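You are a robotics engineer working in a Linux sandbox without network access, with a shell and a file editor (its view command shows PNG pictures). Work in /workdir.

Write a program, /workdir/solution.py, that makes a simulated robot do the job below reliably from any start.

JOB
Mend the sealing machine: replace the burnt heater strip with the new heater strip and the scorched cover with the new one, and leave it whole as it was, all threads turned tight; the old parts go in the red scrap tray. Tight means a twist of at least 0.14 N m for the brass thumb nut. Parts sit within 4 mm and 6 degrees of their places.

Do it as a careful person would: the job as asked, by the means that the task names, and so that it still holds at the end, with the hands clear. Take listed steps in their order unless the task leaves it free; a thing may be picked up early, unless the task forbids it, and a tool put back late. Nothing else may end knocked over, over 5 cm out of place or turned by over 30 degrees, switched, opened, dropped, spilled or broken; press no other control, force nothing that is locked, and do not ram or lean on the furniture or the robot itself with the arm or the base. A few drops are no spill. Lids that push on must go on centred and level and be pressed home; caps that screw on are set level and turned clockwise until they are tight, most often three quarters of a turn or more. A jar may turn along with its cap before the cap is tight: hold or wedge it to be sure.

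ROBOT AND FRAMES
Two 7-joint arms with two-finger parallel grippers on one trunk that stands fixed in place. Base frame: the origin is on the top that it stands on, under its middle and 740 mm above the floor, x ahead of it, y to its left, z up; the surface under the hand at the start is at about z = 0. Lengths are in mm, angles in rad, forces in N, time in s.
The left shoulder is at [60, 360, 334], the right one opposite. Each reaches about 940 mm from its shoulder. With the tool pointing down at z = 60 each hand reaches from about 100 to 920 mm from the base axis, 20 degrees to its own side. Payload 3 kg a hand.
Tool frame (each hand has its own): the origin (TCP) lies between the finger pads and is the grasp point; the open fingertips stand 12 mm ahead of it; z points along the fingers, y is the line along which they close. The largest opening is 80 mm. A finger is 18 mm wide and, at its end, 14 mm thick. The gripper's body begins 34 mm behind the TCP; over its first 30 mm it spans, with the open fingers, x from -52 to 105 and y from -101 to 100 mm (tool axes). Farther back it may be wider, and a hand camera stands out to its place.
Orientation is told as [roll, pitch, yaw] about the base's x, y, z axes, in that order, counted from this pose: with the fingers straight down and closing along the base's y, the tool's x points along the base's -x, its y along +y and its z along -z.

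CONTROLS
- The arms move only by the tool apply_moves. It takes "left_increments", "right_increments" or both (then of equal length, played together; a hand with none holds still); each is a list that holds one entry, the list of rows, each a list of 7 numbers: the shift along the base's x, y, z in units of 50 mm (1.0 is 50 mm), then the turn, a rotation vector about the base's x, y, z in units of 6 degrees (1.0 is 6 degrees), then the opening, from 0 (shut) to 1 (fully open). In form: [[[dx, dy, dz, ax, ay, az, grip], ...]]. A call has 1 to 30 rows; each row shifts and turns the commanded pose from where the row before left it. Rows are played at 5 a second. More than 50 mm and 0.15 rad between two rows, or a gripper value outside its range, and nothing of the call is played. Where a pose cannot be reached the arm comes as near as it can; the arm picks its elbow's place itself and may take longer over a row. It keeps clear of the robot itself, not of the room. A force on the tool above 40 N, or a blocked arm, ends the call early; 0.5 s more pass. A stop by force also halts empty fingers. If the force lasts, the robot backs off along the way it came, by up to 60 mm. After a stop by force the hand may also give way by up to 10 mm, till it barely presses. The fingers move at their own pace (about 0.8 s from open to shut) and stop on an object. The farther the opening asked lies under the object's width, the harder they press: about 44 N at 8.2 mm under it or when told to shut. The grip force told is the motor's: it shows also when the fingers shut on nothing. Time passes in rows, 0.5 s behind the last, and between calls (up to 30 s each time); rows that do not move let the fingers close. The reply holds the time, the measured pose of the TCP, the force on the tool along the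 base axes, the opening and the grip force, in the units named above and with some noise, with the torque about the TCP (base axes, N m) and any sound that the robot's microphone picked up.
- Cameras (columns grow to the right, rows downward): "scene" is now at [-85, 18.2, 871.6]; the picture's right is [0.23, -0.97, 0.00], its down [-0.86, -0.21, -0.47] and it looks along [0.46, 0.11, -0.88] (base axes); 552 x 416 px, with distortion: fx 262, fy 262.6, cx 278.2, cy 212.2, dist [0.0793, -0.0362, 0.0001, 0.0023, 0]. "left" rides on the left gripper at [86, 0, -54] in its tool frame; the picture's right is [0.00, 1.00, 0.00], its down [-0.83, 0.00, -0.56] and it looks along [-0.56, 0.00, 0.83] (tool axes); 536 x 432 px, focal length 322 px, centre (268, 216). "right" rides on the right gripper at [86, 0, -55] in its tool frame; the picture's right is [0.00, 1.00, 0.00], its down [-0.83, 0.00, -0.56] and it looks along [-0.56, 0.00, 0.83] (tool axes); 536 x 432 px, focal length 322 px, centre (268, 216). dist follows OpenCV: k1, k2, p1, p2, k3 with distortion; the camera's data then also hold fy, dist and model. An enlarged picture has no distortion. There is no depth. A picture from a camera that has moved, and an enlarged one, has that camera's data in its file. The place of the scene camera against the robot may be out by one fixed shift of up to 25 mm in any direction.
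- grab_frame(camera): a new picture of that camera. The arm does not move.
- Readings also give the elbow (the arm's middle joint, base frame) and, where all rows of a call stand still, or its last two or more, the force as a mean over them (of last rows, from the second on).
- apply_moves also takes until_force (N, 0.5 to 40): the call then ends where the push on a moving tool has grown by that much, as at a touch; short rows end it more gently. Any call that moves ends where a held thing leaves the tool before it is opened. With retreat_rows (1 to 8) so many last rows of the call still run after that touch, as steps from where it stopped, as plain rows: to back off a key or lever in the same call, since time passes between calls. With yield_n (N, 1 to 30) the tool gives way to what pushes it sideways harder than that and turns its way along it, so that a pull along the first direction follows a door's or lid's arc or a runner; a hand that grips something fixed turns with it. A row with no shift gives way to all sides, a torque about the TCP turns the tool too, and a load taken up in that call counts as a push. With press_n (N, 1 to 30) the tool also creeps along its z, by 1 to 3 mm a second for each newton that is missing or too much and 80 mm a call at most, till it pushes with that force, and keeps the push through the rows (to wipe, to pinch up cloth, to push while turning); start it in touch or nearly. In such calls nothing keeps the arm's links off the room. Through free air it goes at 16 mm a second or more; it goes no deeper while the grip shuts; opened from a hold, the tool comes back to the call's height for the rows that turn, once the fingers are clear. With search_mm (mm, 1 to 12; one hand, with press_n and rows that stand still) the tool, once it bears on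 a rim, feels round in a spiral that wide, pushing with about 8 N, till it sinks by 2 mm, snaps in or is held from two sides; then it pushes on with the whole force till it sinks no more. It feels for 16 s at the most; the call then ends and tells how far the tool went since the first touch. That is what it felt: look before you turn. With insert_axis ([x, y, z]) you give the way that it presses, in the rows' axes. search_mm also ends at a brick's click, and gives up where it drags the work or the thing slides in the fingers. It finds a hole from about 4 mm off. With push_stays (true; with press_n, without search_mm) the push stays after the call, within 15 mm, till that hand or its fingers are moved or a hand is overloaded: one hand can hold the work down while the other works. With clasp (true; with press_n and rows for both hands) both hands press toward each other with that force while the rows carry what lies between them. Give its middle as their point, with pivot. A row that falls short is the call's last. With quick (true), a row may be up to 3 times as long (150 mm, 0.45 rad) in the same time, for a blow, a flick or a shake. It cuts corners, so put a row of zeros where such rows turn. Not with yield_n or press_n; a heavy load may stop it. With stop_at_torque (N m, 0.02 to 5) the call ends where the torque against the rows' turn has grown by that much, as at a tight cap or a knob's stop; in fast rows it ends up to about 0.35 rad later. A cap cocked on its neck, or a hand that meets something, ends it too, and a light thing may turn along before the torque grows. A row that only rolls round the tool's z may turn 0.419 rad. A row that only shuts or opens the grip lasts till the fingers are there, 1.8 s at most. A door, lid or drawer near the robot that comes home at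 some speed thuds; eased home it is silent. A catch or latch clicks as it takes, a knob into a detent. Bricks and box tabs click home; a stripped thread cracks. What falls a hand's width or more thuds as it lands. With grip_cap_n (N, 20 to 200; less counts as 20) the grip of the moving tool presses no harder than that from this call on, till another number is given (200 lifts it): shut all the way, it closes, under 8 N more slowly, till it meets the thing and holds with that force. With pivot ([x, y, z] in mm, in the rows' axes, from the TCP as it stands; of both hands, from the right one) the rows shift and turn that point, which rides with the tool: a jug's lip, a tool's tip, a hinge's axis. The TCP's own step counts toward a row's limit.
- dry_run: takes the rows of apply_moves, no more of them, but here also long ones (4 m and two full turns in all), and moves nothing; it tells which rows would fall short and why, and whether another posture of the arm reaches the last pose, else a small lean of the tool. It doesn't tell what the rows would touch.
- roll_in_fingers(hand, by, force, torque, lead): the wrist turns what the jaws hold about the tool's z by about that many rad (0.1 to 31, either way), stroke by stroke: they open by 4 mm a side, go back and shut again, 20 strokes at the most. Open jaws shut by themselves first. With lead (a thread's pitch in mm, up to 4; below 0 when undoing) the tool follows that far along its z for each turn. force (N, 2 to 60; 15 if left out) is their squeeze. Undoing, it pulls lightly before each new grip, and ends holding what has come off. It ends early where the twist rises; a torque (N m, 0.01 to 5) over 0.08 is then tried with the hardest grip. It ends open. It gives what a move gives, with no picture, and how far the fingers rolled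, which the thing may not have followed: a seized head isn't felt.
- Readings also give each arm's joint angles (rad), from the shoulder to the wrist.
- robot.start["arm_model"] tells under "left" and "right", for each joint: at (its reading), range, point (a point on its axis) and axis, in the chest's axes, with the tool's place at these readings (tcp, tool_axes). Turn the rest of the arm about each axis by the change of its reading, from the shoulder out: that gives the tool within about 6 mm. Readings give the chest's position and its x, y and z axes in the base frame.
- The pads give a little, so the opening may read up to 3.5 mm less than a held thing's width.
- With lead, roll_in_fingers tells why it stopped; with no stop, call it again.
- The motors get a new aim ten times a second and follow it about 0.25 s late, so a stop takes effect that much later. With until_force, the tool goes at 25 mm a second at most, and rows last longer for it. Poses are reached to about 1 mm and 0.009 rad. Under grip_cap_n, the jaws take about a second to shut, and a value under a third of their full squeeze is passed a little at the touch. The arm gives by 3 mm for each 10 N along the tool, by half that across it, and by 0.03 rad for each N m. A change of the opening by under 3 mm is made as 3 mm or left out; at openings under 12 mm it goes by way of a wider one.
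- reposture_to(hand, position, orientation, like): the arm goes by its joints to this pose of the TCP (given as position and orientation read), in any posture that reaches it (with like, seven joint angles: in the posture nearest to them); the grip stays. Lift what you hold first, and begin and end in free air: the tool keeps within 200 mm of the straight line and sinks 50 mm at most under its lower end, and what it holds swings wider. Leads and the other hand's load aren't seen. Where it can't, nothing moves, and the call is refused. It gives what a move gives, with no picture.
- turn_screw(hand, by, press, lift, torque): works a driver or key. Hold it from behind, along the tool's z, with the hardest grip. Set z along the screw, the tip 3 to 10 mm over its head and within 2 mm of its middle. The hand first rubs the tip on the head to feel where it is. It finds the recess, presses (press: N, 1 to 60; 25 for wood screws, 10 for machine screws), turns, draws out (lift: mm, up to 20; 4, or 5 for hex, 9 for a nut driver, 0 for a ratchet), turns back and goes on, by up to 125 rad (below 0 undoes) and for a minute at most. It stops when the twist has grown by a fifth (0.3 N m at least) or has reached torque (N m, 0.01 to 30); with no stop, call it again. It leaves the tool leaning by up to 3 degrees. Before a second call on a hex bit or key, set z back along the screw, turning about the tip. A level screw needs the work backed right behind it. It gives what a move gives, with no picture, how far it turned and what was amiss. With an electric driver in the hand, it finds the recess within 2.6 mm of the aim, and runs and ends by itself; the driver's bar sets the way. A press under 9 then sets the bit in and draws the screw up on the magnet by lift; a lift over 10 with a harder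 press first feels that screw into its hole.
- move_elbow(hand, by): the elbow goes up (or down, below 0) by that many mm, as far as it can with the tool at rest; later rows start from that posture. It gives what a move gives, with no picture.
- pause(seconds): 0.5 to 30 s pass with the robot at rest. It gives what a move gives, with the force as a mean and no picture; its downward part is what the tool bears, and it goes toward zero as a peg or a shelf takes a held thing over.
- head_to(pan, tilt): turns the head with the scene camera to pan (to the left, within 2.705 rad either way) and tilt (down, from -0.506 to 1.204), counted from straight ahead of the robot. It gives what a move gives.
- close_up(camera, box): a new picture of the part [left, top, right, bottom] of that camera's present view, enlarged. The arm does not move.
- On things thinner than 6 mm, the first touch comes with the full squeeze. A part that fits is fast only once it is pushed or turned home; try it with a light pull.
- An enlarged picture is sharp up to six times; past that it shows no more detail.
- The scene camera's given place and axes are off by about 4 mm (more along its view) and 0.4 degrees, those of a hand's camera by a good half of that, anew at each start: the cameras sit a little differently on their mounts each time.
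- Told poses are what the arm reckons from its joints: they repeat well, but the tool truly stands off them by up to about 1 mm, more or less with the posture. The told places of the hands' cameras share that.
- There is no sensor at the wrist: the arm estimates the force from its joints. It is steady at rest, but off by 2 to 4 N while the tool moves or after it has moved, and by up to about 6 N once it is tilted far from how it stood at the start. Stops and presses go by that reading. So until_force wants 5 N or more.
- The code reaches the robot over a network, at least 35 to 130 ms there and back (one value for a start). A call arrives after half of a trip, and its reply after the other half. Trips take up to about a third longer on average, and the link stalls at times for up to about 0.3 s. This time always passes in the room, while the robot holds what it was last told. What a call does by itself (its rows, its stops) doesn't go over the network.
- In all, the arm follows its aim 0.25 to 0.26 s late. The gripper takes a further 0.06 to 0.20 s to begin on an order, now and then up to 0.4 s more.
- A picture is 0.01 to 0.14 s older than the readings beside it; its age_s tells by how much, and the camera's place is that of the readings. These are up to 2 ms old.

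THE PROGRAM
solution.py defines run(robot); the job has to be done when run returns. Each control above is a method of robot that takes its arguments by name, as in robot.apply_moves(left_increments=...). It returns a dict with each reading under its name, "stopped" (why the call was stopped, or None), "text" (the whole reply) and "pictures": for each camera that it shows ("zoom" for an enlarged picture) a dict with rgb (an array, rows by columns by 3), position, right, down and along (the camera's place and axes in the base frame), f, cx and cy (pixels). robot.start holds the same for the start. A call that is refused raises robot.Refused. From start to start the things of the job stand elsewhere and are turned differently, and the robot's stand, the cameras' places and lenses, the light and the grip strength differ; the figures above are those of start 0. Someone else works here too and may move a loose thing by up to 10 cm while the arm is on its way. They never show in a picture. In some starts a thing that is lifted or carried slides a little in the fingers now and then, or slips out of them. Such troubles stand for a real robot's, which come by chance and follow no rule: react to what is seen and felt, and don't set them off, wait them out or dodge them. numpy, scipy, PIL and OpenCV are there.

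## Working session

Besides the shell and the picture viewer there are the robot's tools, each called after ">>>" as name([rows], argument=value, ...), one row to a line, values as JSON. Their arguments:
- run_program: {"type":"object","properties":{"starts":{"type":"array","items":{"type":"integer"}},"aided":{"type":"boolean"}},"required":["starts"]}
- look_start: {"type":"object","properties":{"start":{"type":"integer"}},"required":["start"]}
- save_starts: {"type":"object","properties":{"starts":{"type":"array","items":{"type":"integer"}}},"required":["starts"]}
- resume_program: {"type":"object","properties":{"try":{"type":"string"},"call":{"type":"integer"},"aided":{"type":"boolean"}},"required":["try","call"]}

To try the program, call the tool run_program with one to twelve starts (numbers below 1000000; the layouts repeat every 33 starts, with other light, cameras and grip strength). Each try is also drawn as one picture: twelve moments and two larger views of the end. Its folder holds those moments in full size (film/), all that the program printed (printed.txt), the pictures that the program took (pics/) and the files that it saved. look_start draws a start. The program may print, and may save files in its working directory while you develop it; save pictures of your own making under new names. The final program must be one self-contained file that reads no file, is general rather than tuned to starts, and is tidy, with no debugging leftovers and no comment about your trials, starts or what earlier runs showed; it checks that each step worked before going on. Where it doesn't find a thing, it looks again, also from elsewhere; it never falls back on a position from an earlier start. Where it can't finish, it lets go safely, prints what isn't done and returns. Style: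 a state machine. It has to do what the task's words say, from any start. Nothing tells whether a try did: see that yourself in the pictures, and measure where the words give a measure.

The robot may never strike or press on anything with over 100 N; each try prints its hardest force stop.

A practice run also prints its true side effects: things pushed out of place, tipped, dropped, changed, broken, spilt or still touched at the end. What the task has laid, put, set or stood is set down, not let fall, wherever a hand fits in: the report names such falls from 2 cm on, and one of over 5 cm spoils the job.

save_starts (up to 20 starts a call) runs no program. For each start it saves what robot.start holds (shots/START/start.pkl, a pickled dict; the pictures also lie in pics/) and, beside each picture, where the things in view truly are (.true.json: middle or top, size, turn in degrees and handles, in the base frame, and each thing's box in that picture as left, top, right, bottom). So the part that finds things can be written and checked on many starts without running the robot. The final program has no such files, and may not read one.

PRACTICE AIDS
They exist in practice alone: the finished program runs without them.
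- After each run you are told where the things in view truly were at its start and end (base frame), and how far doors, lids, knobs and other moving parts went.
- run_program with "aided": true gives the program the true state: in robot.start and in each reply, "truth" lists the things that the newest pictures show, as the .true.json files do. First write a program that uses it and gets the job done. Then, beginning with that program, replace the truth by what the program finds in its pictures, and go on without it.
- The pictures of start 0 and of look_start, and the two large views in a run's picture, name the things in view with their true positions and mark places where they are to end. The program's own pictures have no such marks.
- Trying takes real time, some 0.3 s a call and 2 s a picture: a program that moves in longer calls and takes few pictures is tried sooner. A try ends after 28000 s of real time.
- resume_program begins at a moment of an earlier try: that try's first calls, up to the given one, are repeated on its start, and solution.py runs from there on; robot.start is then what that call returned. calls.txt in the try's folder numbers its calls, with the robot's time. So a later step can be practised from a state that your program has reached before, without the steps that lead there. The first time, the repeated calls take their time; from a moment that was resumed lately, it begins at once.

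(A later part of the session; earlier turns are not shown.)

```bash
cd /workdir; cat src/d_hand.py src/e_room.py src/f_looking.py
```

```text
# ------------------------------------------------------------------------------------------------------------ a hand

FULL_OPENING = 80.0
ROWS_A_CALL = 30


class Setback(Exception):
    """Something went otherwise than planned; the step may be tried again."""


class Lost(Setback):
    """A thing is not where it should be, and this hand has to look for it near that pose."""

    def __init__(self, hand, part, near, how):
        super().__init__(f"the {part.name} {how}")
        self.hand, self.part, self.near = hand, part, near


class Hand:
    """An arm with its gripper and its camera.

    aim and opening are what it was last told. load is the part that it holds, and held is that part's pose in the
    tool's frame.
    """

    def __init__(self, robot, side, readings):
        self.robot, self.side, self.readings = robot, side, readings
        self.sign = 1 if side == "left" else -1
        self.shoulder = np.array([60.0, 360.0 * self.sign, 334.0])
        self.aim, self.opening = self.pose, min(self.read("width"), FULL_OPENING)
        self.mount = self.white = self.load = self.held = None
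        self.heard = ""

    def read(self, name):
        return self.readings[f"{self.side}_{name}"]

    @property
    def pose(self):
        turn = Rotation.from_euler("xyz", self.read("orientation")).as_matrix()
        return rigid(turn @ FINGERS_DOWN, self.read("position"))

    def call(self, control, **arguments):
        reply = getattr(self.robot, control)(**arguments)
        self.readings.update(reply)
        self.heard += str(reply.get("heard", ""))
        return reply

    def bearing(self, pose):
        """The direction from the shoulder to a pose, in degrees."""
        return np.degrees(np.arctan2(*(pose[:3, 3] - self.shoulder)[1::-1]))

    def wrist_yaw(self, pose):
        """The tool's yaw, counted the way round that the wrist can turn."""
        middle = self.bearing(pose) - 45 * self.sign
        return middle + wrap(np.degrees(np.arctan2(-pose[0, 1], pose[1, 1])) - middle)

    def between(self, start, end, shares):
        """Poses at these shares of the straight way from start to end."""
        yaw, turn = self.wrist_yaw(start), self.wrist_yaw(end) - self.wrist_yaw(start)
        first, last = flat(yaw=-yaw) @ rigid(start[:3, :3]), flat(yaw=-yaw - turn) @ rigid(end[:3, :3])
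        tip, shift = np.degrees(turn_between(first, last)), end[:3, 3] - start[:3, 3]
        return [flat(*(start[:3, 3] + s * shift), yaw + s * turn) @ nudge([0, 0, 0, *(s * tip)]) @ first
                for s in shares]

    def swing(self, start, end):
        """The degrees that the tool turns from start to end."""
        return max(abs(self.wrist_yaw(end) - self.wrist_yaw(start)),
                   np.degrees(np.linalg.norm(turn_between(start, end))))

    def trace(self, corners, pace, turn=7.0):
        """Poses along a way through the corners, at most pace (mm) and turn (degrees) apart."""
        poses = []
        for start, end in zip(corners, corners[1:]):
            count = int(max(np.linalg.norm((end - start)[:3, 3]) / pace, self.swing(start, end) / turn) - 1e-6) + 1
            poses += self.between(start, end, np.arange(1, count + 1) / count)
        return poses

    def increments(self, steps):
        before = [self.aim] + [pose for pose, _ in steps]
        rows = [[*(pose - last)[:3, 3] / 50, *np.degrees(turn_between(last, pose)) / 6, opening / FULL_OPENING]
                for last, (pose, opening) in zip(before, steps)]
        return {f"{self.side}_increments": [np.array(rows).tolist()]}

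    def reaches(self, poses):
        """How many of the poses the arm would reach, one after the other."""
        report = self.robot.dry_run(**self.increments([(pose, self.opening) for pose in poses]))["text"]
        short = re.search(r"row (\d+)", report)
        return int(short.group(1)) - 1 if short else len(poses)

    def play(self, steps, **options):
        """Go through the steps, each a pose and an opening. Tells whether it was stopped on the way."""
        for first in range(0, len(steps), ROWS_A_CALL):
            batch = steps[first:first + ROWS_A_CALL]
            reply = self.call("apply_moves", **self.increments(batch), **options)
            halted = bool(reply["stopped"]) or any("out of reach" in key for key in reply)
            self.aim, self.opening = batch[-1]
            if halted or np.linalg.norm((self.pose - self.aim)[:3, 3]) > 5:
                self.aim = self.pose
            if self.load and self.read("width") < self.load.hold.width - 4:
                part, self.load = self.load, None
                raise Lost(self, part, self.pose @ self.held, "has left the fingers")
            if halted:
                return True
        return False

    def follow(self, poses, opening=None, **options):
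        return self.play([(pose, self.opening if opening is None else opening) for pose in poses], **options)

    def move(self, *corners, pace=40.0, **options):
        """Go straight from corner to corner, and wait a row at each so that it is not cut."""
        return self.follow(self.trace([self.aim, *(pose for pose in corners for _ in range(2))], pace), **options)

    def feel(self, rise, pace=0.7, force=6.0):
        """Go slowly up or down. Tells whether that much force came up before the end."""
        return self.move(raised(self.aim, rise), pace=pace, until_force=force)

    def creep(self, goal, slow=4.0, force=8.0):
        """Go toward a goal till that much force comes up, over the last stretch at a slow pace."""
        way = (goal - self.aim)[:3, 3]
        near = flat(*-unit(way) * min(slow, np.linalg.norm(way))) @ goal
        self.follow(self.trace([self.aim, near], 2.5) + self.trace([near, goal, goal], 0.7), until_force=force)

    def grip(self, opening):
        self.follow([self.aim] * 2, opening)

    def grip_nothing(self, opening):
        self.load = None
        self.grip(opening)

    def rolled(self, degrees, opening):
        """Steps that roll the tool about its own axis, clockwise as seen from behind it."""
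        count = int(abs(degrees) / 23) + 1
        return [(self.aim @ flat(yaw=degrees * (i + 1) / count), opening) for i in range(count)]

    def twist(self):
        """The torque about the upright, as the mean of a few readings."""
        return np.mean([self.call("pause", seconds=0.5)[f"{self.side}_torque"][2] for _ in range(3)])

    def settle(self, goal, points, tolerance=0.35, tries=6):
        """Come down onto the goal, aiming off against the joints' play till the points (tool frame) are there."""
        aim = goal
        for _ in range(tries):
            if self.move(raised(aim, 3), aim):
                raise Setback(f"the {self.side} hand was stopped on its way")
            if np.linalg.norm((moved(goal, points) - moved(self.pose, points))[:, :2], axis=1).max() < tolerance:
                return
            turn = Rotation.from_rotvec(0.75 * turn_between(self.pose, goal)).as_matrix()
            aim = rigid(turn @ aim[:3, :3], aim[:3, 3] + 0.75 * (goal - self.pose)[:3, 3])

    def take_posture(self, joints):
        """Keep the tool where it is, and bring the arm near these joint angles."""
        orientation = Rotation.from_matrix(self.aim[:3, :3] @ FINGERS_DOWN).as_euler("xyz")
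        self.call("reposture_to", hand=self.side, position=self.aim[:3, 3].tolist(),
                  orientation=orientation.tolist(), like=list(joints))
        self.aim = self.pose

    def raise_elbow(self):
        """The elbow sinks sideways with every sweep of the arm, which costs the wrist some of its range."""
        if abs(self.read("joint angles")[2]) > 0.6:
            self.call("move_elbow", hand=self.side, by=120)
            self.aim = self.pose

    def calibrate(self):
        """Find the camera's true place on the gripper from where it sees the open fingers. Tells whether it did."""
        picture = self.call("grab_frame", camera=self.side)["pictures"][self.side]
        axes = Rotation.from_matrix(np.array([picture["right"], picture["down"], picture["along"]]).T).as_matrix()
        view = View(picture, inv(self.pose) @ rigid(axes, picture["position"]))
        pads = fit([view], pad_lines(FULL_OPENING), np.eye(4), (8, 8, 8, 0, 0, 0), loose=(0, 0, 0, 0.3, 0.05, 0.3))
        if pads.support > 0.75:
            self.mount, self.white = inv(pads.pose) @ view.camera, view.white
        return self.mount is not None

    def view(self, box=None):
        """What the hand's camera sees, or the box of it enlarged."""
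        if box is None:
            picture = self.call("grab_frame", camera=self.side)["pictures"][self.side]
        else:
            picture = self.call("close_up", camera=self.side, box=box)["pictures"]["zoom"]
        return View(picture, self.pose @ self.mount, [(fingers(self.read("width")), self.pose)], self.white)
# -------------------------------------------------------------------------------------------- the room and its ways

CELL, MAP_CORNER, MAP_CELLS = 4.0, np.array([-100.0, -800.0]), (220, 400)
# How far (mm) a load may slide down in the fingers on the way, and how far (degrees) it may tip.
MOST_SLIDE, MOST_TIP = 3.0, 14.0


def skin(solids, spacing=9.0):
    """Points spread over the edges and faces of the solids."""
    lines = [np.linspace(a, b, int(np.linalg.norm(b - a) / spacing) + 2)
             for solid in solids for face in ConvexHull(solid.corners).simplices
             for a, b in itertools.combinations(solid.corners[face], 2)]
    points = np.concatenate([corners_of(solids), *lines])
    return points[np.unique(np.rint(points / spacing), axis=0, return_index=True)[1]]


def spread_out(points, poses):
    """The points at each of the poses, as an array of poses by four by points."""
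    return np.array(poses, np.float32) @ np.c_[points, np.ones(len(points))].T.astype(np.float32)


def planes_of(things):
    """The planes of each solid of the things, in the base frame."""
    return [(solid.planes @ inv(pose)).astype(np.float32)
            for solids, pose in things for solid in solids if solid.planes is not None]


def gaps(points, poses, things):
    """For each pose of the points, how far they keep from the things."""
    cloud = spread_out(points, poses)
    return np.min([(planes @ cloud).max(1).min(1) for planes in planes_of(things)], axis=0)


def relief(things, margin):
    """A map of how high the things stand, each grown by the margin."""
    x, y = (MAP_CORNER + CELL * np.indices(MAP_CELLS).reshape(2, -1).T).T.astype(np.float32)
    heights = np.zeros(len(x))
    for a, b, c, d in (planes.T[..., None] for planes in planes_of(things)):
        upper = c[:, 0] > -1e-4
        meets = (margin - d - a * x - b * y) / np.where(np.abs(c) < 1e-4, 1e-4, c)
        top = meets[upper].min(0)
        heights = np.maximum(heights, np.where(top > meets[~upper].max(0), top, 0))
    return heights.reshape(MAP_CELLS)


def elbow_slack(hand, pose):
    """How much nearer to the shoulder the wrist could come before the elbow is fully bent."""
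    axis = pose[..., :3, 2]
    inward = hand.shoulder - (pose[..., :3, 3] - 207 * axis)
    aside = inward - axis * (inward * axis).sum(-1, keepdims=True)
    return np.linalg.norm(inward - 88 * unit(aside), axis=-1) - 212


class Room:
    """Where each thing was last seen or left, and how a hand gets past them."""

    def __init__(self):
        self.at = {}
        self.body = skin(HAND_BODY)
        self.leaflet = [ALL_THINGS], np.eye(4)

    def on_sealer(self, pose):
        x, y, z = (inv(self.at[SEALER]) @ pose)[:3, 3]
        return abs(x) < 150 and -85 < y < 35 and DECK - 5 < z < 90

    def in_tray(self, part):
        if part not in self.at:
            return False
        x, y, z = np.abs(moved(inv(self.at[TRAY]) @ self.at[part], part.bulk.corners)).max(0)
        return x < 152 and y < 72 and z < 45

    def seat(self, part):
        return self.at[SEALER] @ part.seat

    def seated(self, part):
        """Whether a part lies on its seat; a nut may still stand at the top of its thread."""
        if part not in self.at:
            return False
        local = inv(self.seat(part)) @ self.at[part]
        if part in NUTS:
            return part.round and np.linalg.norm(local[:2, 3]) < 4 and local[2, 3] < THREAD_LENGTH + 3
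        ends = moved(local, [(s * part.length / 2, 0, 0) for s in SIDES])
        return abs(local[0, 3]) < 3.5 and np.abs(ends[:, 1:]).max() < 4 and local[2, 2] > 0.99

    def nut_rests(self):
        return [self.at[SEALER] @ rest for rest in NUT_RESTS]

    def parked(self, nut):
        return nut in self.at and nut.round and any(distance(rest, self.at[nut]) < 8 for rest in self.nut_rests())

    def note(self, part, pose):
        """Keep a thing's new pose; what lies on the sealer goes along with it."""
        if part is SEALER and SEALER in self.at:
            for rider in [other for other, place in self.at.items() if self.on_sealer(place)]:
                self.at[rider] = pose @ inv(self.at[SEALER]) @ self.at[rider]
        self.at[part] = pose

    def things(self, *without):
        """The solids of what may hide a thing or stand in the way, each with its pose."""
        known = [(TRAY_WALLS if part is TRAY else part.solids, pose)
                 for part, pose in self.at.items() if part not in without]
        return known + ([(SEALER_ARM, self.at[SEALER])] if SEALER in self.at else [])

    def bounds(self):
        """The room that a hand stays out of."""
        return [(FIXTURES, np.eye(4)), self.leaflet]

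    def admits(self, hand, poses):
        """Whether the hand's body is clear of everything at these poses, and within the arm's range."""
        slack = elbow_slack(hand, np.array(poses))
        return (-12 < slack.min() and slack.max() < 520
                and gaps(self.body, poses, [([TABLE], np.eye(4)), *self.bounds(), *self.things()]).min() > 2)

    def ways(self, hand, goal):
        """Ways over all things to the goal, from the best on: short, easy for the arm, and low if it has a load."""
        slid = [flat(z=MOST_SLIDE) @ pitched(tip) @ hand.held for tip in both(MOST_TIP)] if hand.load else []
        load = [moved(held, skin([hand.load.bulk])) for held in slid]
        points = np.concatenate([self.body, skin(fingers(hand.read("width"))), *load])
        ground = np.maximum(relief(self.bounds(), -1), relief([([LOW_THINGS], np.eye(4)), *self.things()], 9))
        start, found = hand.aim, []
        shares = np.linspace(0, 1, int(max(distance(start, goal) / 24, hand.swing(start, goal) / 6.9)) + 2)
        straight = np.array(hand.between(start, goal, shares))
        sideways = unit(np.cross((0, 0, 1), (goal - start)[:3, 3]))
        for turning in ((0, 1), (0, 0.5), (0.5, 1)):
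            turned = np.array(hand.between(start, goal, np.interp(shares, turning, (0, 1))))
            for aside, where in itertools.product((0, -40, 40, -90, 90, -150, 150, -220, 220), (0.5, 0.25, 0.75)):
                poses = turned.copy()
                poses[:, :3, 3] = straight[:, :3, 3] + np.outer(np.interp(shares, (0, where, 1), (0, aside, 0)), sideways)
                x, y, z, _ = spread_out(points, poses).swapaxes(0, 1)
                cells = tuple(np.rint((along - corner) / CELL).astype(int).clip(0, count - 1)
                              for along, corner, count in zip((x, y), MAP_CORNER, MAP_CELLS))
                sunk = ground[cells] - z
                poses[:, 2, 3] += maximum_filter1d(sunk[:, sunk[0] < 200].max(1).clip(0), 3)
                way = [start, *poses, goal]
                length = np.linalg.norm(np.diff(np.array(way)[:, :3, 3], axis=0), axis=1).sum()
                cramped = np.maximum(10 - elbow_slack(hand, poses), 0).max() ** 2
                fall = 6 * poses[:, 2, 3].mean() if hand.load else 0
                if poses[:, 2, 3].max() < 460:
                    found.append((length + cramped + fall + 30 * (turning != (0, 1)), way))
        return [way for _, way in sorted(found, key=lambda entry: entry[0])]

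    def route(self, hand, goal, then=()):
        """A way to the goal that the arm can follow, and go on from to the poses in then; or None."""
        ways = self.ways(hand, goal) if self.admits(hand, [goal, *then]) else []
        for way in ways[:3] + ways[3:30:4]:
            poses = [*way[1:-2:len(way) // 12 + 1], way[-2], goal, *then]
            if hand.reaches(poses) == len(poses):
                return way
        return None

    def travel(self, hand, goal, then=(), opening=None):
        """Take the hand to the goal if there is a way, and tell whether there was."""
        way = self.route(hand, goal, then)
        if way and hand.follow(hand.trace([*way[:2], *way[1:-1], *way[-2:], goal], 40), opening):
            raise Setback(f"the {hand.side} hand was stopped on its way")
        return way is not None
# ---------------------------------------------------------------------------------------------------- finding things

# Where the camera goes, about the place where a thing went missing; and the heights at which it is looked for.
SEARCH_ROUND = ((0, 0), (0, -90), (-80, 0), (0, 90), (80, 0), (0, -230), (0, 230), (-150, -130), (-150, 130),
                (190, -130), (190, 130))
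SEARCH_HEIGHTS = (3, 19, 35, 52, 70)


def lookouts(hand, place, away):
    """Tool poses from which the camera looks at a place from that far away, the steepest views first."""
    for lean, yaw in itertools.product((30, 10, -10), (0, hand.bearing(place))):
        tool = tool_at(yaw=yaw, lean=lean)
        yield flat(*place[:3, 3] - moved(tool @ hand.mount, (0, 0, away))) @ tool


def rested(pose):
    """A pose that is nearly level and nearly on one of the surfaces, laid on that surface."""
    height = min(SURFACES, key=lambda z: abs(z - pose[2, 3]))
    return level(pose, height) if abs(height - pose[2, 3]) < 3.1 and tilt(pose) < 3 else pose


class Looker:
    """Both hands, and how they keep track of the things with their cameras."""

    def __init__(self, robot):
        readings = dict(robot.start)
        self.left, self.right = Hand(robot, "left", readings), Hand(robot, "right", readings)
        self.room = Room()
        self.at = self.room.at

    def go(self, hand, goal, **options):
        if not self.room.travel(hand, goal, **options):
            raise Setback(f"the {hand.side} hand finds no way")

    def look_at(self, hand, place, away):
        """Turn the hand's camera on a place. Tells whether the hand got there."""
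        opening = None if hand.load else FULL_OPENING
        return any(self.room.travel(hand, pose, opening=opening) for pose in lookouts(hand, place, away))

    def look(self, hand, box=None):
        """A view from the hand; a whole one also tells anew how its load lies in the fingers."""
        view = hand.view(box)
        if hand.load and box is None:
            self.check_hold(hand, view)
        if hand.load:
            view.screens.append(([hand.load.bulk], hand.pose @ hand.held))
        return view

    def check_hold(self, hand, view):
        """Find how the load lies in the fingers. It may have slid down, and tipped about the line between them."""
        part = hand.load
        spans = (0, 0, 2, 0, 0, 0) if part in NUTS else (3, 0, 1.5, 0, 2, 0)
        loose = (0, 0.2, 0, 0, 0, 0) if part in NUTS else (0, 0.3, 0, 0, 0, 0.5)

        def slid(sink, tip):
            seen = fit([view], part.solids, raised(hand.pose @ pitched(tip) @ hand.held, -sink), spans, loose=loose)
            return seen._replace(support=seen.support - 0.003 * (abs(sink) + abs(tip)))

        best = slid(0, 0)
        if best.support < 0.85:
            tips = (0,) if part in NUTS else range(-12, 13, 4)
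            best = max((slid(sink, tip) for sink in (-2, 0, 3, 6, 9) for tip in tips), key=lambda seen: seen.support)
        if best.support > 0.5:
            hand.held = inv(hand.pose) @ best.pose

    def judged(self, views, part, seen):
        """A fit, with no support where the colour is wrong or where the part's twin is known to lie."""
        coloured = colour_share(views, part, seen.pose, self.room.things(part)) > 0.4
        twin = any(other is not part and other.kind == part.kind and distance(place, seen.pose) < 12
                   for other, place in self.at.items())
        return seen if coloured and not twin else seen._replace(support=0.0, merit=0.0)

    def match(self, views, part, pose):
        """Fit a part that lies near a pose, as high and as tilted as that."""
        spans = (4, 4, 0, 0, 0, 0 if part.round else 2 if part.length > 30 else 10)
        seen = fit(views, part.solids, pose, spans, self.room.things(part), loose=(0, 0, 0.7, 0, 0, 0))
        return self.judged(views, part, seen._replace(pose=pose @ level(inv(pose) @ seen.pose, 0)))

    def scan(self, view, part, guess, reach, swing):
        """Fits of a part at its likeliest places round a guess."""
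        found = [self.match([view], part, pose) for pose in candidates(view, part, guess, reach, swing)]
        return [seen for seen in found if seen.spread[:2].max() < 1.5]

    def find(self, hand, part, middle):
        """Look for a part that has not been seen yet, far round the middle of where it belongs."""
        if part not in self.at:
            best = max(self.scan(self.look(hand), part, middle, 180, 35), key=lambda seen: seen.merit, default=None)
            if best is None or best.support < (0.5 if part.tint else 0.65):
                raise Lost(hand, part, middle, "is not in sight")
            self.room.note(part, best.pose)

    def spot(self, hand, part, view=None):
        """See a part where it was left, or else near there. Returns how far it was off."""
        view, known = view or self.look(hand), self.at[part]
        stayed = best = self.match([view], part, known)
        if stayed.support < 0.9:
            best = max([stayed, *self.scan(view, part, known, 130, 20)],
                       key=lambda seen: seen.merit + 0.06 * (seen is stayed))
        off = distance(best.pose, known) + abs(np.radians(heading(inv(known) @ best.pose))) * part.length / 2
        if best.support < (0.8 if off > 12 else 0.5 if part.tint else 0.65):
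            raise Lost(hand, part, known, "is not seen where it was left")
        self.room.note(part, best.pose)
        return off

    def recognise(self, views, part, guess):
        """The best fit to several views of a part that lies anyhow near a guess, and the shape that it has there."""
        found = []
        ways = [(STANDING_NUT, 0), *((LYING_NUT, yaw) for yaw in range(0, 180, 30))]
        for shape, yaw in ways if part in NUTS else [(part.shape, 0)]:
            part.assume(shape)
            others, pose = self.room.things(part), guess @ flat(yaw=yaw)
            if part in NUTS:
                stages = [(6, 6, 10, 0, 0, 0), (2, 2, 2, 0, 0, 0 if part.round else 15)]
            else:
                stages = [(0, 8, 10, 0, 20, 4), (25, 2, 2, 0, 0, 0)] if part.hold else [(12, 12, 0, 0, 0, 3)]
            for spans in stages:
                seen = fit(views, part.solids, pose, spans, others, loose=(3, 3, 3, 4, 4, 2) if part.hold else None)
                pose = seen.pose
            found.append((self.judged(views, part, seen), shape))
        return max(found, key=lambda entry: entry[0].merit)

    def seek(self, hand, part, near):
        """Look down round a place from one side after the other till the views agree on where a part lies."""
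        views, guesses = [], []
        for shift in SEARCH_ROUND:
            place = level(flat(*shift) @ near, 30)
            if self.look_at(hand, place, 220 + 0.6 * part.length):
                views.append(self.look(hand))
                if part in NUTS:
                    part.assume(STANDING_NUT)
                for height in SEARCH_HEIGHTS if part.hold else (0,):
                    guesses += candidates(views[-1], part, level(place, height), 170, 90 if part.hold else 40, 2)
            if len(views) > 2 and guesses:
                found = [self.recognise(views, part, guess) for guess in guesses]
                seen, shape = max(found, key=lambda entry: entry[0].merit)
                guesses = []
                if seen.support > 0.7 and seen.spread[:3].max() < 1.5:
                    part.assume(shape)
                    self.room.note(part, rested(seen.pose))
                    return
        raise Setback(f"the {part.name} is nowhere to be seen")
```

```bash
cd /workdir; cat src/g_handling.py src/h_job.py
```

```text
# ------------------------------------------------------------------------------------------------ taking and putting

HIGH_HOVER, LOW_HOVER = 85.0, 32.0


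class Handler(Looker):
    """What both hands can do with any part."""

    def turns(self, hand, part):
        """The poses that are the same to a part, each with a cost: it is best with the camera toward the own arm."""
        pose = self.at[part]
        if part.round:
            square = heading(self.at[SEALER]) - 90 - heading(pose)
            return [(pose @ flat(yaw=square + yaw), abs(yaw) / 45) for yaw in range(-150, 181, 30)]
        return [(way, abs(wrap(heading(way) - hand.bearing(way))) / 20) for way in (pose, pose @ flat(yaw=180))]

    def grasps(self, hand, part, bound_for):
        """Ways to hold a part, the handiest first: the part's pose, and the tool's pose in that.

        They leave room for the hand, both here and at the poses that the part is bound for.
        """
        along, height, lean, opening, width, side = part.hold
        floor = 0 if moved(self.at[part], part.bulk.corners)[:, 2].min() < 3 else TRAY_FLOOR
        tips = np.r_[skin(fingers(opening), 5), skin(fingers(width + 2), 5)]
        things = [*self.room.things(part), ([TABLE], flat(z=floor))]
        leans = [other for other in range(lean - 40, 39, 8) if other > -12]
        shifts = (0,) if part in NUTS else (0, 8, -8, -20, 25, -50, 50)
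        options = [(cost + abs(other - lean) / 7 + abs(shift) / 25, pose, tool_at(-along - shift, 0, height, 0, other))
                   for pose, cost in self.turns(hand, part) for other in leans for shift in shifts]
        for _, pose, grasp in sorted(options, key=lambda option: option[0]):
            rises = [raised(grasp, rise) for rise in np.arange(0, side - 2 - moved(grasp, tips)[:, 2].min(), 0.5)]
            free = np.flatnonzero(gaps(tips, pose @ np.array(rises), things) > 1) if rises else []
            if len(free) and self.room.admits(hand, [place @ rises[free[0]] for place in (pose, *bound_for)]):
                yield pose, rises[free[0]]

    def hover(self, hand, part, bound_for, skip):
        """Bring the hand over a part, passing by so many ways to hold it. Returns the grasp in the part's frame."""
        grasps = list(itertools.islice(self.grasps(hand, part, bound_for), 14))
        for pose, grasp in grasps[skip:] + grasps[:skip]:
            if self.room.travel(hand, backed(pose @ grasp, HIGH_HOVER), [pose @ grasp], part.hold.opening):
                self.at[part] = pose
                hand.raise_elbow()
                return grasp
        raise Setback(f"the {hand.side} hand cannot get at the {part.name}")

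    def close_in(self, hand, part, grasp):
        """From the hover, bring the open fingers round a part, watching that it stays. Tells whether they are."""
        watched = SEALER if part in STRIPS and self.room.seated(part) else part
        if self.spot(hand, watched) > 8:
            return False
        hand.move(backed(self.at[part] @ grasp, LOW_HOVER))
        if self.spot(hand, watched) > 8:
            return False
        goal = self.at[part] @ grasp
        hand.settle(backed(goal, LOW_HOVER), [(0, 0, 0), (0, 40, 0)], 0.6, 3)
        start = hand.aim
        hand.creep(backed(start, -LOW_HOVER))
        if (inv(goal) @ hand.pose)[2, 3] > -2.5 and self.spot(hand, watched) < 3:
            return True
        hand.move(backed(start, 20))
        return False

    def close_on(self, hand, part):
        """Shut the fingers on a part, which centres and squares it between them. Tells whether they have it."""
        hand.grip(0)
        if abs(hand.read("width") - part.hold.width) > 2.2:
            hand.grip(part.hold.opening)
            return False
        lying = inv(hand.pose) @ self.at.pop(part)
        hand.load = part
        hand.held = flat(lying[0, 3], 0, lying[2, 3]) @ pitched(np.degrees(np.arctan2(lying[0, 2], lying[2, 2])))
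        return True

    def lift(self, hand, part, pull, bound_for=()):
        """Get hold of a part and pull it up with no more than that force. Tells whether it came; if not it is left."""
        for attempt in range(6):
            grasp = self.hover(hand, part, bound_for, max(attempt - 1, 0))
            if self.close_in(hand, part, grasp):
                if self.close_on(hand, part):
                    break
                hand.move(backed(hand.aim, HIGH_HOVER))
        else:
            raise Setback(f"the fingers do not get hold of the {part.name}")
        start = hand.aim
        if hand.feel(24, min(pull / 9, 1.5), pull):
            hand.move(start, pace=2.5, until_force=8)
            self.let_go(hand)
            return False
        hand.move(raised(hand.aim, 10))
        self.look(hand)
        return True

    def take(self, hand, part, pull=12.0, bound_for=()):
        if hand.load is not part and not self.lift(hand, part, pull, bound_for):
            raise Setback(f"the {part.name} does not come free")

    def let_go(self, hand, place=None):
        """Open the fingers and draw back. The load stays at the place, or else as it was held."""
        part = hand.load
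        self.at[part] = hand.pose @ hand.held if place is None else place
        hand.grip_nothing(part.hold.opening)
        hand.move(backed(hand.aim, 20), pace=10)
        hand.move(backed(hand.aim, HIGH_HOVER - 20))

    def lower_onto(self, hand, place, above, tolerance=0.35, slow=30.0):
        """Lower the load from that far above a place till it touches. Returns how far it then is above the place."""
        goal, half = place @ inv(hand.held), hand.load.length / 2
        hand.settle(raised(goal, above), moved(hand.held, [(-half, 0, 0), (half, 0, 0)]), tolerance)
        hand.creep(raised(hand.aim, goal[2, 3] - hand.pose[2, 3] - 3), slow, 6)
        if hand.pose[2, 3] - goal[2, 3] > 1.5:
            self.look(hand)
        return (hand.pose @ hand.held - place)[2, 3]

    def landing(self, hand, place, tip):
        """The load's pose when, tipped by so much, it or the fingers touch the floor of a place."""
        load = corners_of(hand.load.solids)
        pose = place @ pitched(tip) @ flat(z=-load[:, 2].mean())
        points = np.r_[load, moved(inv(hand.held), corners_of(fingers(hand.read("width"))))]
        return raised(pose, place[2, 3] - moved(pose, points)[:, 2].min())

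    def put(self, hand, places, tips=(0,)):
        """Set the load down on the first of the places that the hand can get to."""
        over = 30 + hand.load.length / 14
        for tip, place in itertools.product(tips, places):
            goal = self.landing(hand, place, tip) @ inv(hand.held)
            if self.room.travel(hand, raised(goal, over), [goal]):
                break
        else:
            raise Setback(f"there is no room for the {hand.load.name}")
        self.look(hand)
        if self.lower_onto(hand, self.landing(hand, place, tip), 20, 1.5, 9) > 5:
            hand.move(raised(hand.aim, 25), pace=10)
            raise Setback(f"the {hand.load.name} does not come to lie")
        hand.move(raised(hand.aim, 1.5))
        self.let_go(hand, place)
# ------------------------------------------------------------------------------------------------------------ the job

RUNNING_GRIP, STROKE_OPENING = 15.2, 29.0
TIGHT_TWIST = 0.14
OVERLOOK = {"left": tool_at(330, 460, 320, 0, 30), "right": tool_at(230, 40, 355, 0, 20)}
ASIDE = {"left": tool_at(520, 440, 420), "right": tool_at(400, -250, 350)}
# The left arm's joints for work, and with its shoulder turned away so that the right hand gets at the left nut.
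LEFT_AT_WORK = (-0.25, -0.3, 0.1, 2.17, 0.0, 1.27, -0.2)
LEFT_TUCKED_AWAY = (1.0, -0.57, -0.97, 2.14, -0.47, 1.37, 0.2)
# Shifts along and across the finger pads, tried in turn where a part does not go onto its seat.
AIMS_OFF = ((0, 0), (0, 0), (1.4, 0), (-1.4, 0), (0, 1.2), (0, -1.2), (2.8, 0), (-2.8, 0))


class Mechanic(Handler):
    """What is done to the sealer's parts."""

    def overlook(self, hand):
        """Take a hand to where it sees its side of the table; its camera is measured the first time."""
        for shift in (0, -50, 50):
            self.go(hand, flat(shift, shift / 2) @ OVERLOOK[hand.side], opening=FULL_OPENING)
            if hand.mount is not None or hand.calibrate():
                return
        raise Setback(f"the {hand.side} camera does not make out the fingers")

    def tuck_left_away(self):
        self.go(self.left, ASIDE["left"], opening=FULL_OPENING)
        self.left.take_posture(LEFT_TUCKED_AWAY)

    def bring_left_in(self):
        if distance(self.right.aim, ASIDE["right"]) > 20:
            self.go(self.right, ASIDE["right"])
        if distance(self.left.aim, ASIDE["left"]) < 20:
            self.left.take_posture(LEFT_AT_WORK)

    def free_places(self):
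        """Places on the table for the frame, the best first: roomy, and neither near the arm's foot nor the wall."""
        edge = min(-TABLE_RIGHT[0], self.at[SEALER][1, 3] - TABLE_RIGHT[1])
        places = [flat(x, y, 0, yaw) for x in range(370, 551, 30) for y in range(-480, -99, 15) for yaw in (0, 90)]
        outline = skin([block(both(102), both(48), (0, 24))], 12)
        room = gaps(outline, places, [([TRAY.bulk], self.at[TRAY]), *self.room.bounds(), *self.room.things()])
        room = np.minimum(room, [moved(place, FRAME.bulk.corners)[:, 1].min() - edge for place in places])
        awkward = [abs(place[0, 3] - 460) / 6 + heading(place) / 6 - place[1, 3] / 30 for place in places]
        return [places[i] for i in np.argsort(awkward - np.minimum(room, 35))[:12] if room[i] > 5]

    def tray_places(self, part):
        """Places in the scrap tray with room for a part and the fingers: the cover on the left, the strip on the right.

        Those a little above the floor come last; they are for where the hand would meet the sealer.
        """
        rows = (25, 33, 15, -33) if part is OLD_COVER else (-32, -38, -24, -16, 20, 30, 38)
        play, beside = 143 - part.length / 2, part.hold.opening / 2 + 14
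        outline = skin([block(both(part.length / 2), both(beside), (0, 5))])
        for rise, turn, y, x in itertools.product((0, 9), (0, 180), rows, (0, 0.5, -0.5, 1, -1)):
            place = self.at[TRAY] @ flat(x * play, y, TRAY_FLOOR + rise, turn)
            if gaps(outline, [place], self.room.things())[0] > 1:
                yield place

    def look_into_tray(self):
        """See where the scrap tray stands, and what should lie in it."""
        hand, inside = self.right, [part for part in SCRAP if self.room.in_tray(part)]
        if not self.look_at(hand, self.at[TRAY] @ flat(-25), 310):
            raise Setback("the right hand does not get over the scrap tray")
        view = self.look(hand)
        for part in (TRAY, *inside):
            self.spot(hand, part, view)

    def scrap(self, part):
        hand = self.right
        if hand.load:
            self.look_into_tray()
        if not self.room.in_tray(part):
            self.take(hand, part)
            self.put(hand, self.tray_places(part))
            self.at[part] = level(self.at[part], TRAY_FLOOR)
        self.look_into_tray()
        if not self.room.in_tray(part):
            raise Setback(f"the {part.name} is not in the tray")

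    def seat_for(self, hand, part):
        """A part's seat, turned so that the hand that brings it has its camera toward its own arm."""
        return self.room.seat(part) @ flat(yaw=180 if hand is self.left else 0)

    def fit_on(self, hand, part, above, slack):
        """Carry a part to its seat on the sealer, and lower it till it bears there."""
        beside = flat(*self.at[SEALER][:2, 1] * 25, above + 22)
        for aim_off in AIMS_OFF:
            goal = self.seat_for(hand, part) @ inv(hand.held)
            self.go(hand, beside @ goal, then=[goal])
            hand.raise_elbow()
            if self.spot(hand, SEALER) > 8:
                continue
            place = self.seat_for(hand, part) @ flat(*aim_off)
            hand.move(beside @ place @ inv(hand.held))
            if self.lower_onto(hand, place, above) < slack:
                self.let_go(hand, place)
                return
            hand.move(raised(hand.aim, above + 10), pace=4)
        raise Setback(f"the {part.name} does not go onto its seat")

    def put_on(self, hand, part, above, slack):
        if not self.room.seated(part):
            self.take(hand, part, bound_for=[self.seat_for(hand, part)])
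            self.fit_on(hand, part, above, slack)
            self.spot(hand, part)
        if not self.room.seated(part):
            raise Setback(f"the {part.name} does not lie on its seat")

    def over_stud(self, nut):
        """Bring the right hand over a nut's stud. Returns the yaws between which it can roll there."""
        hand, seat = self.right, self.room.seat(nut)
        toward_left_arm = self.left.bearing(seat) + 180
        middle = toward_left_arm if nut is LEFT_NUT else heading(seat) - 20
        low, high = (tool_at(*seat[:2, 3], seat[2, 3] + above, middle) for above in (nut.hold.height, 46))
        self.go(hand, high, then=[low], opening=None if hand.load else nut.hold.opening)
        hand.raise_elbow()
        free = [min(hand.reaches([pose @ flat(yaw=-side * yaw) for yaw in range(0, 101, 5)]) for pose in (low, high))
                for side in SIDES]
        ends = [middle + side * (5 * count - 15) for side, count in zip(SIDES, free)]
        if ends[1] - ends[0] < 30:
            raise Setback(f"there is no room to turn the {nut.name}")
        return ends

    def sight_stud(self, nut, ends):
        """Look at a nut's end of the sealer from two sides, to know just where the stud is and the nut, if it is on."""
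        hand, views, close_ups = self.right, [], []
        middle, half = np.mean(ends), min(np.ptp(ends) / 2, 40)
        for yaw in (middle - half, middle + half):
            hand.move(tool_at(*hand.aim[:3, 3], yaw))
            views.append(self.look(hand))
            if not hand.load:
                u, v = views[-1].pixels(moved(self.room.seat(nut), (0, 0, 9)))
                close_ups.append(self.look(hand, [int(u - 80), int(v - 64), int(u + 80), int(v + 65)]))
        sealer = self.match(views, SEALER, self.at[SEALER])
        if sealer.support < 0.5:
            raise Lost(hand, SEALER, self.at[SEALER], "is not seen where it was left")
        self.room.note(SEALER, sealer.pose)
        if close_ups:
            seen = max((fit(close_ups, nut.solids, raised(self.room.seat(nut), rise), (1, 1, 0, 0, 0, 0),
                            loose=(0, 0, 0.7, 0, 0, 0)) for rise in np.linspace(0, THREAD_LENGTH, 5)),
                       key=lambda seen: seen.support)
            if seen.support < 0.4:
                raise Lost(hand, nut, self.at[nut], "is not seen on its stud")
            self.at[nut] = seen.pose

    def get_round(self, nut):
        """Bring the open fingers round a nut on its stud. Returns the degrees that they can roll there."""
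        hand = self.right
        ends = self.over_stud(nut)
        self.sight_stud(nut, ends)
        grasp = tool_at(*moved(self.at[nut], (0, 0, nut.hold.height)), np.mean(ends))
        hand.settle(raised(grasp, 22), [(0, 0, 0)], 0.3)
        hand.creep(raised(hand.aim, -22), 0)
        if hand.pose[2, 3] - grasp[2, 3] > 2.5:
            raise Setback(f"the fingers do not get round the {nut.name}")
        return np.ptp(ends)

    def gap_under(self, nut):
        return self.at[nut][2, 3] - self.room.seat(nut)[2, 3]

    def spin(self, nut, turns, sweep_, grip=RUNNING_GRIP):
        """Turn a nut on (or off, below 0) in strokes of sweep_ degrees about the hand's present yaw."""
        hand = self.right
        strokes = int(np.ceil(360 * abs(turns) / sweep_))
        stroke = 360 * turns / strokes
        hand.play(hand.rolled(-stroke / 2, STROKE_OPENING))
        for _ in range(strokes):
            start, forth, gap = hand.aim, hand.rolled(stroke, grip), self.gap_under(nut)
            rise = np.clip(gap - THREAD_PITCH * stroke / 360, 0, THREAD_LENGTH) - gap
            back = [pose for pose, _ in reversed(forth)] + [start, raised(start, rise)]
            if hand.play([(start, grip), *forth, forth[-1], *((pose, STROKE_OPENING) for pose in back)]):
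                hand.grip(STROKE_OPENING)
                raise Setback(f"the hand was stopped while turning the {nut.name}")
            self.at[nut] = raised(self.at[nut], rise)
        hand.play(hand.rolled(stroke / 2, STROKE_OPENING))

    def unscrew(self, nut):
        hand, sweep_ = self.right, self.get_round(nut)
        for turns in (max((THREAD_LENGTH - self.gap_under(nut)) / THREAD_PITCH + 0.25, 0.5), 1.0, 1.0, 2.0):
            self.spin(nut, -0.5, sweep_, grip=0)
            self.spin(nut, -turns, sweep_)
            start = hand.aim
            if not self.close_on(hand, nut):
                raise Setback(f"the {nut.name} is not between the fingers")
            if not hand.feel(14, 1.0, 8):
                hand.move(raised(hand.aim, 14))
                return
            hand.grip_nothing(STROKE_OPENING)
            self.at[nut] = start @ hand.held
            hand.move(start)
        raise Setback(f"the {nut.name} does not come off")

    def park(self, nut):
        """Stand a nut out of the way. One that lay on its side is tipped so far that it falls onto its face."""
        hand, twins = self.right, [self.at[other] for other in NUTS if other in self.at]
        rests = [rest for rest in self.room.nut_rests() if all(distance(rest, twin) > 42 for twin in twins)]
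        places = [rest @ flat(yaw=yaw) for rest in rests + self.free_places()[:1] for yaw in (0, 90, 180, -90)]
        self.put(hand, places, (0,) if nut.round else (-65, -55, 55))
        nut.assume(STANDING_NUT)
        self.spot(hand, nut)

    def nut_off(self, nut):
        if self.room.seated(nut):
            self.unscrew(nut)
        if not self.room.parked(nut):
            self.take(self.right, nut)
            self.park(nut)

    def nut_on(self, nut):
        """Set a nut on its stud and run it down."""
        hand = self.right
        self.take(hand, nut)
        if not nut.round or tilt(pitched(180) @ hand.held) > 8:
            self.park(nut)
            self.take(hand, nut)
        for aim_off in AIMS_OFF:
            ends = self.over_stud(nut)
            self.sight_stud(nut, ends)
            place = flat(*moved(self.room.seat(nut), (0, 0, THREAD_LENGTH)), np.mean(ends)) @ flat(*aim_off)
            if self.lower_onto(hand, place, 13, 0.25) < 2.5:
                hand.grip_nothing(STROKE_OPENING)
                self.at[nut] = place
                hand.move(tool_at(*hand.aim[:2, 3], place[2, 3] + nut.hold.height + 0.5, np.mean(ends)))
                self.spin(nut, THREAD_LENGTH / THREAD_PITCH + 0.25, np.ptp(ends))
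                hand.move(raised(hand.aim, 30), pace=10)
                return
            hand.move(raised(hand.aim, 18), pace=4)
        raise Setback(f"the {nut.name} does not go onto its stud")

    def bears_twist(self, sweep_):
        """Turn the nut on in the hardest grip. It is tight once its corners force the fingers apart under twist.

        The stroke ends there, since past a corner the squeeze would turn it back.
        """
        hand, middle = self.right, self.right.aim
        hand.play(hand.rolled(-sweep_ / 2, STROKE_OPENING))
        slack, widths, twist, tight = hand.twist(), [], 0.0, False
        hand.grip(0)
        while not tight and len(widths) < sweep_ // 4:
            hand.play(hand.rolled(4, 0) * 2)
            widths.append(hand.read("width"))
            twist = max(twist, hand.read("torque")[2] - slack)
            tight = twist > TIGHT_TWIST and widths[-1] > min(widths) + 0.5
        hand.grip(STROKE_OPENING)
        hand.move(middle)
        return tight

    def tighten(self, nut):
        """Turn a nut on till it is seen down on the strip and felt tight. Tells whether it got so."""
        for _ in range(4):
            sweep_, gap = self.get_round(nut), self.gap_under(nut)
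            tight = gap < 1.5 and self.bears_twist(min(sweep_, 80))
            if not tight:
                self.spin(nut, max(gap / THREAD_PITCH, 0) + 0.5, sweep_)
            self.right.move(raised(self.right.aim, 30), pace=10)
            if tight:
                return True
        return False

    def press_frame(self):
        """Press on the frame's rails, harder and harder. Tells whether it was heard to click home."""
        hand, rails = self.right, self.room.seat(FRAME) @ tool_at(0, 0, 20)
        self.go(hand, raised(rails, 25), then=[raised(rails, 2)], opening=29)
        hand.settle(raised(rails, 10), [(0, 0, 0)], 0.6, 3)
        hand.feel(-14)
        hand.heard = ""
        for force in (12, 19, 24, 29):
            if "snap" not in hand.heard:
                hand.follow([hand.aim] * 8, press_n=force)
        hand.follow([hand.aim] * 6, press_n=2)
        hand.move(raised(hand.aim, 70), pace=10)
        hand.aim = hand.pose
        return "snap" in hand.heard


class Job(Mechanic):
    """The state machine. Each state is a method that returns the next state's name.

    A state that meets a setback begins anew, and skips what is already done. Where a thing has been lost, the state
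    retrieve comes between.
    """

    def __init__(self, robot):
        super().__init__(robot)
        self.state, self.interrupted, self.loss = "find_sealer", None, None

    def find_sealer(self):
        for hand in (self.right, self.left):
            hand.move(raised(hand.aim, max(350 - hand.aim[2, 3], 0)), opening=FULL_OPENING)
        self.overlook(self.right)
        self.find(self.right, WHOLE_SEALER, flat(250, 100, 0, 90))
        self.at[SEALER] = self.at.pop(WHOLE_SEALER)
        for part in AS_FOUND:
            self.at[part] = self.room.seat(part)
        return "find_leaflet"

    def find_leaflet(self):
        sealer, views = self.at[SEALER], [self.look(self.right)]
        self.go(self.right, tool_at(*sealer[:2, 3] + (0, 20), 380))
        views.append(self.look(self.right))
        seen = max((fit(views, LEAFLET, sealer @ flat(x, y), (22, 14, 0, 0, 0, 9), self.room.things())
                    for x in (-20, 20, 60) for y in range(-370, -210, 25)), key=lambda seen: seen.merit)
        sure = seen.support > 0.7 and seen.spread[:2].max() < 3
        self.room.leaflet = ([LEAFLET_ROOM], seen.pose) if sure else ([BEHIND_SEALER], sealer)
        return "find_tray"

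    def find_tray(self):
        beside = flat(*self.at[SEALER][:2, 3] + (30, -290))
        self.look_at(self.right, beside, 400)
        self.find(self.right, TRAY, beside)
        self.tuck_left_away()
        return "frame_off"

    def frame_off(self):
        if FRAME not in self.at or self.at[FRAME][2, 3] > 0:
            self.take(self.right, FRAME, pull=32)
            self.put(self.right, self.free_places())
            self.spot(self.right, FRAME)
        return "old_cover_out"

    def old_cover_out(self):
        self.scrap(OLD_COVER)
        return "right_nut_off"

    def right_nut_off(self):
        self.nut_off(RIGHT_NUT)
        return "left_nut_off"

    def left_nut_off(self):
        self.nut_off(LEFT_NUT)
        return "old_strip_out"

    def old_strip_out(self):
        self.scrap(OLD_STRIP)
        return "find_spares"

    def find_spares(self):
        self.bring_left_in()
        self.overlook(self.left)
        self.find(self.left, NEW_STRIP, flat(300, 420, RESTS))
        self.find(self.left, NEW_COVER, flat(300, 480, TRAY_FLOOR))
        return "new_strip_on"

    def new_strip_on(self):
        self.put_on(self.left, NEW_STRIP, 23, 2.5)
        self.tuck_left_away()
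        return "left_nut_on"

    def left_nut_on(self):
        if not self.room.seated(LEFT_NUT):
            self.nut_on(LEFT_NUT)
        return "left_nut_tight"

    def left_nut_tight(self):
        if self.tighten(LEFT_NUT):
            return "right_nut_on"
        self.unscrew(LEFT_NUT)
        return "left_nut_on"

    def right_nut_on(self):
        if not self.room.seated(RIGHT_NUT):
            self.nut_on(RIGHT_NUT)
        return "right_nut_tight"

    def right_nut_tight(self):
        if self.tighten(RIGHT_NUT):
            return "new_cover_on"
        self.unscrew(RIGHT_NUT)
        return "right_nut_on"

    def new_cover_on(self):
        self.bring_left_in()
        self.put_on(self.left, NEW_COVER, 19, 2.5)
        self.tuck_left_away()
        return "frame_on"

    def frame_on(self):
        self.put_on(self.right, FRAME, 20, 3.5)
        return "frame_home"

    def frame_home(self):
        if self.press_frame() or not self.lift(self.right, FRAME, pull=7):
            return "inspect"
        return "frame_on"

    def inspect(self):
        hand = self.right
        self.look_into_tray()
        for part in SCRAP:
            if not self.room.in_tray(part):
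                self.scrap(part)
        self.look_at(hand, self.at[SEALER] @ flat(0, 30, DECK), 260)
        view = self.look(hand)
        for part in (SEALER, FRAME):
            self.spot(hand, part, view)
        return "hands_clear" if self.room.seated(FRAME) else "frame_on"

    def hands_clear(self):
        self.go(self.right, ASIDE["right"], opening=FULL_OPENING)
        return "done"

    def retrieve(self):
        hand = self.loss.hand
        hand.move(raised(hand.aim, max(min(50, 200 - hand.aim[2, 3]), 0)), pace=10)
        self.seek(hand, self.loss.part, self.loss.near)
        return self.interrupted

    def give_up(self):
        """Set down what is held, lift the hands away, and tell what is left to do."""
        for hand in (self.left, self.right):
            try:
                if hand.load:
                    hand.creep(raised(hand.aim, -hand.aim[2, 3]), 10)
                    self.let_go(hand)
                hand.move(raised(hand.aim, max(200 - hand.aim[2, 3], 0)), pace=15, until_force=15)
            except (Setback, hand.robot.Refused) as trouble:
                print(f"While letting go: {trouble}.")
        stuck = self.interrupted if self.state == "retrieve" else self.state
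        print("Not done:", ", ".join(step.replace("_", " ") for step in STEPS[STEPS.index(stuck):]))

    def work(self):
        visits = Counter()
        while self.state != "done":
            visits[self.state] += 1
            if visits[self.state] > MOST_VISITS:
                return self.give_up()
            try:
                self.state = getattr(self, self.state)()
                if self.interrupted == self.state:
                    visits["retrieve"] = 0
            except Lost as loss:
                print(f"{self.state}: {loss}.")
                if self.state != "retrieve":
                    self.interrupted = self.state
                self.state, self.loss = "retrieve", loss
            except (Setback, self.left.robot.Refused) as trouble:
                print(f"{self.state}: {trouble}.")
        print("The sealer is mended.")


STEPS = ("find_sealer", "find_leaflet", "find_tray", "frame_off", "old_cover_out", "right_nut_off", "left_nut_off", "old_strip_out",
         "find_spares", "new_strip_on", "left_nut_on", "left_nut_tight", "right_nut_on", "right_nut_tight",
         "new_cover_on", "frame_on", "frame_home", "inspect", "hands_clear")
MOST_VISITS = 6


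def run(robot):
    Job(robot).work()
```

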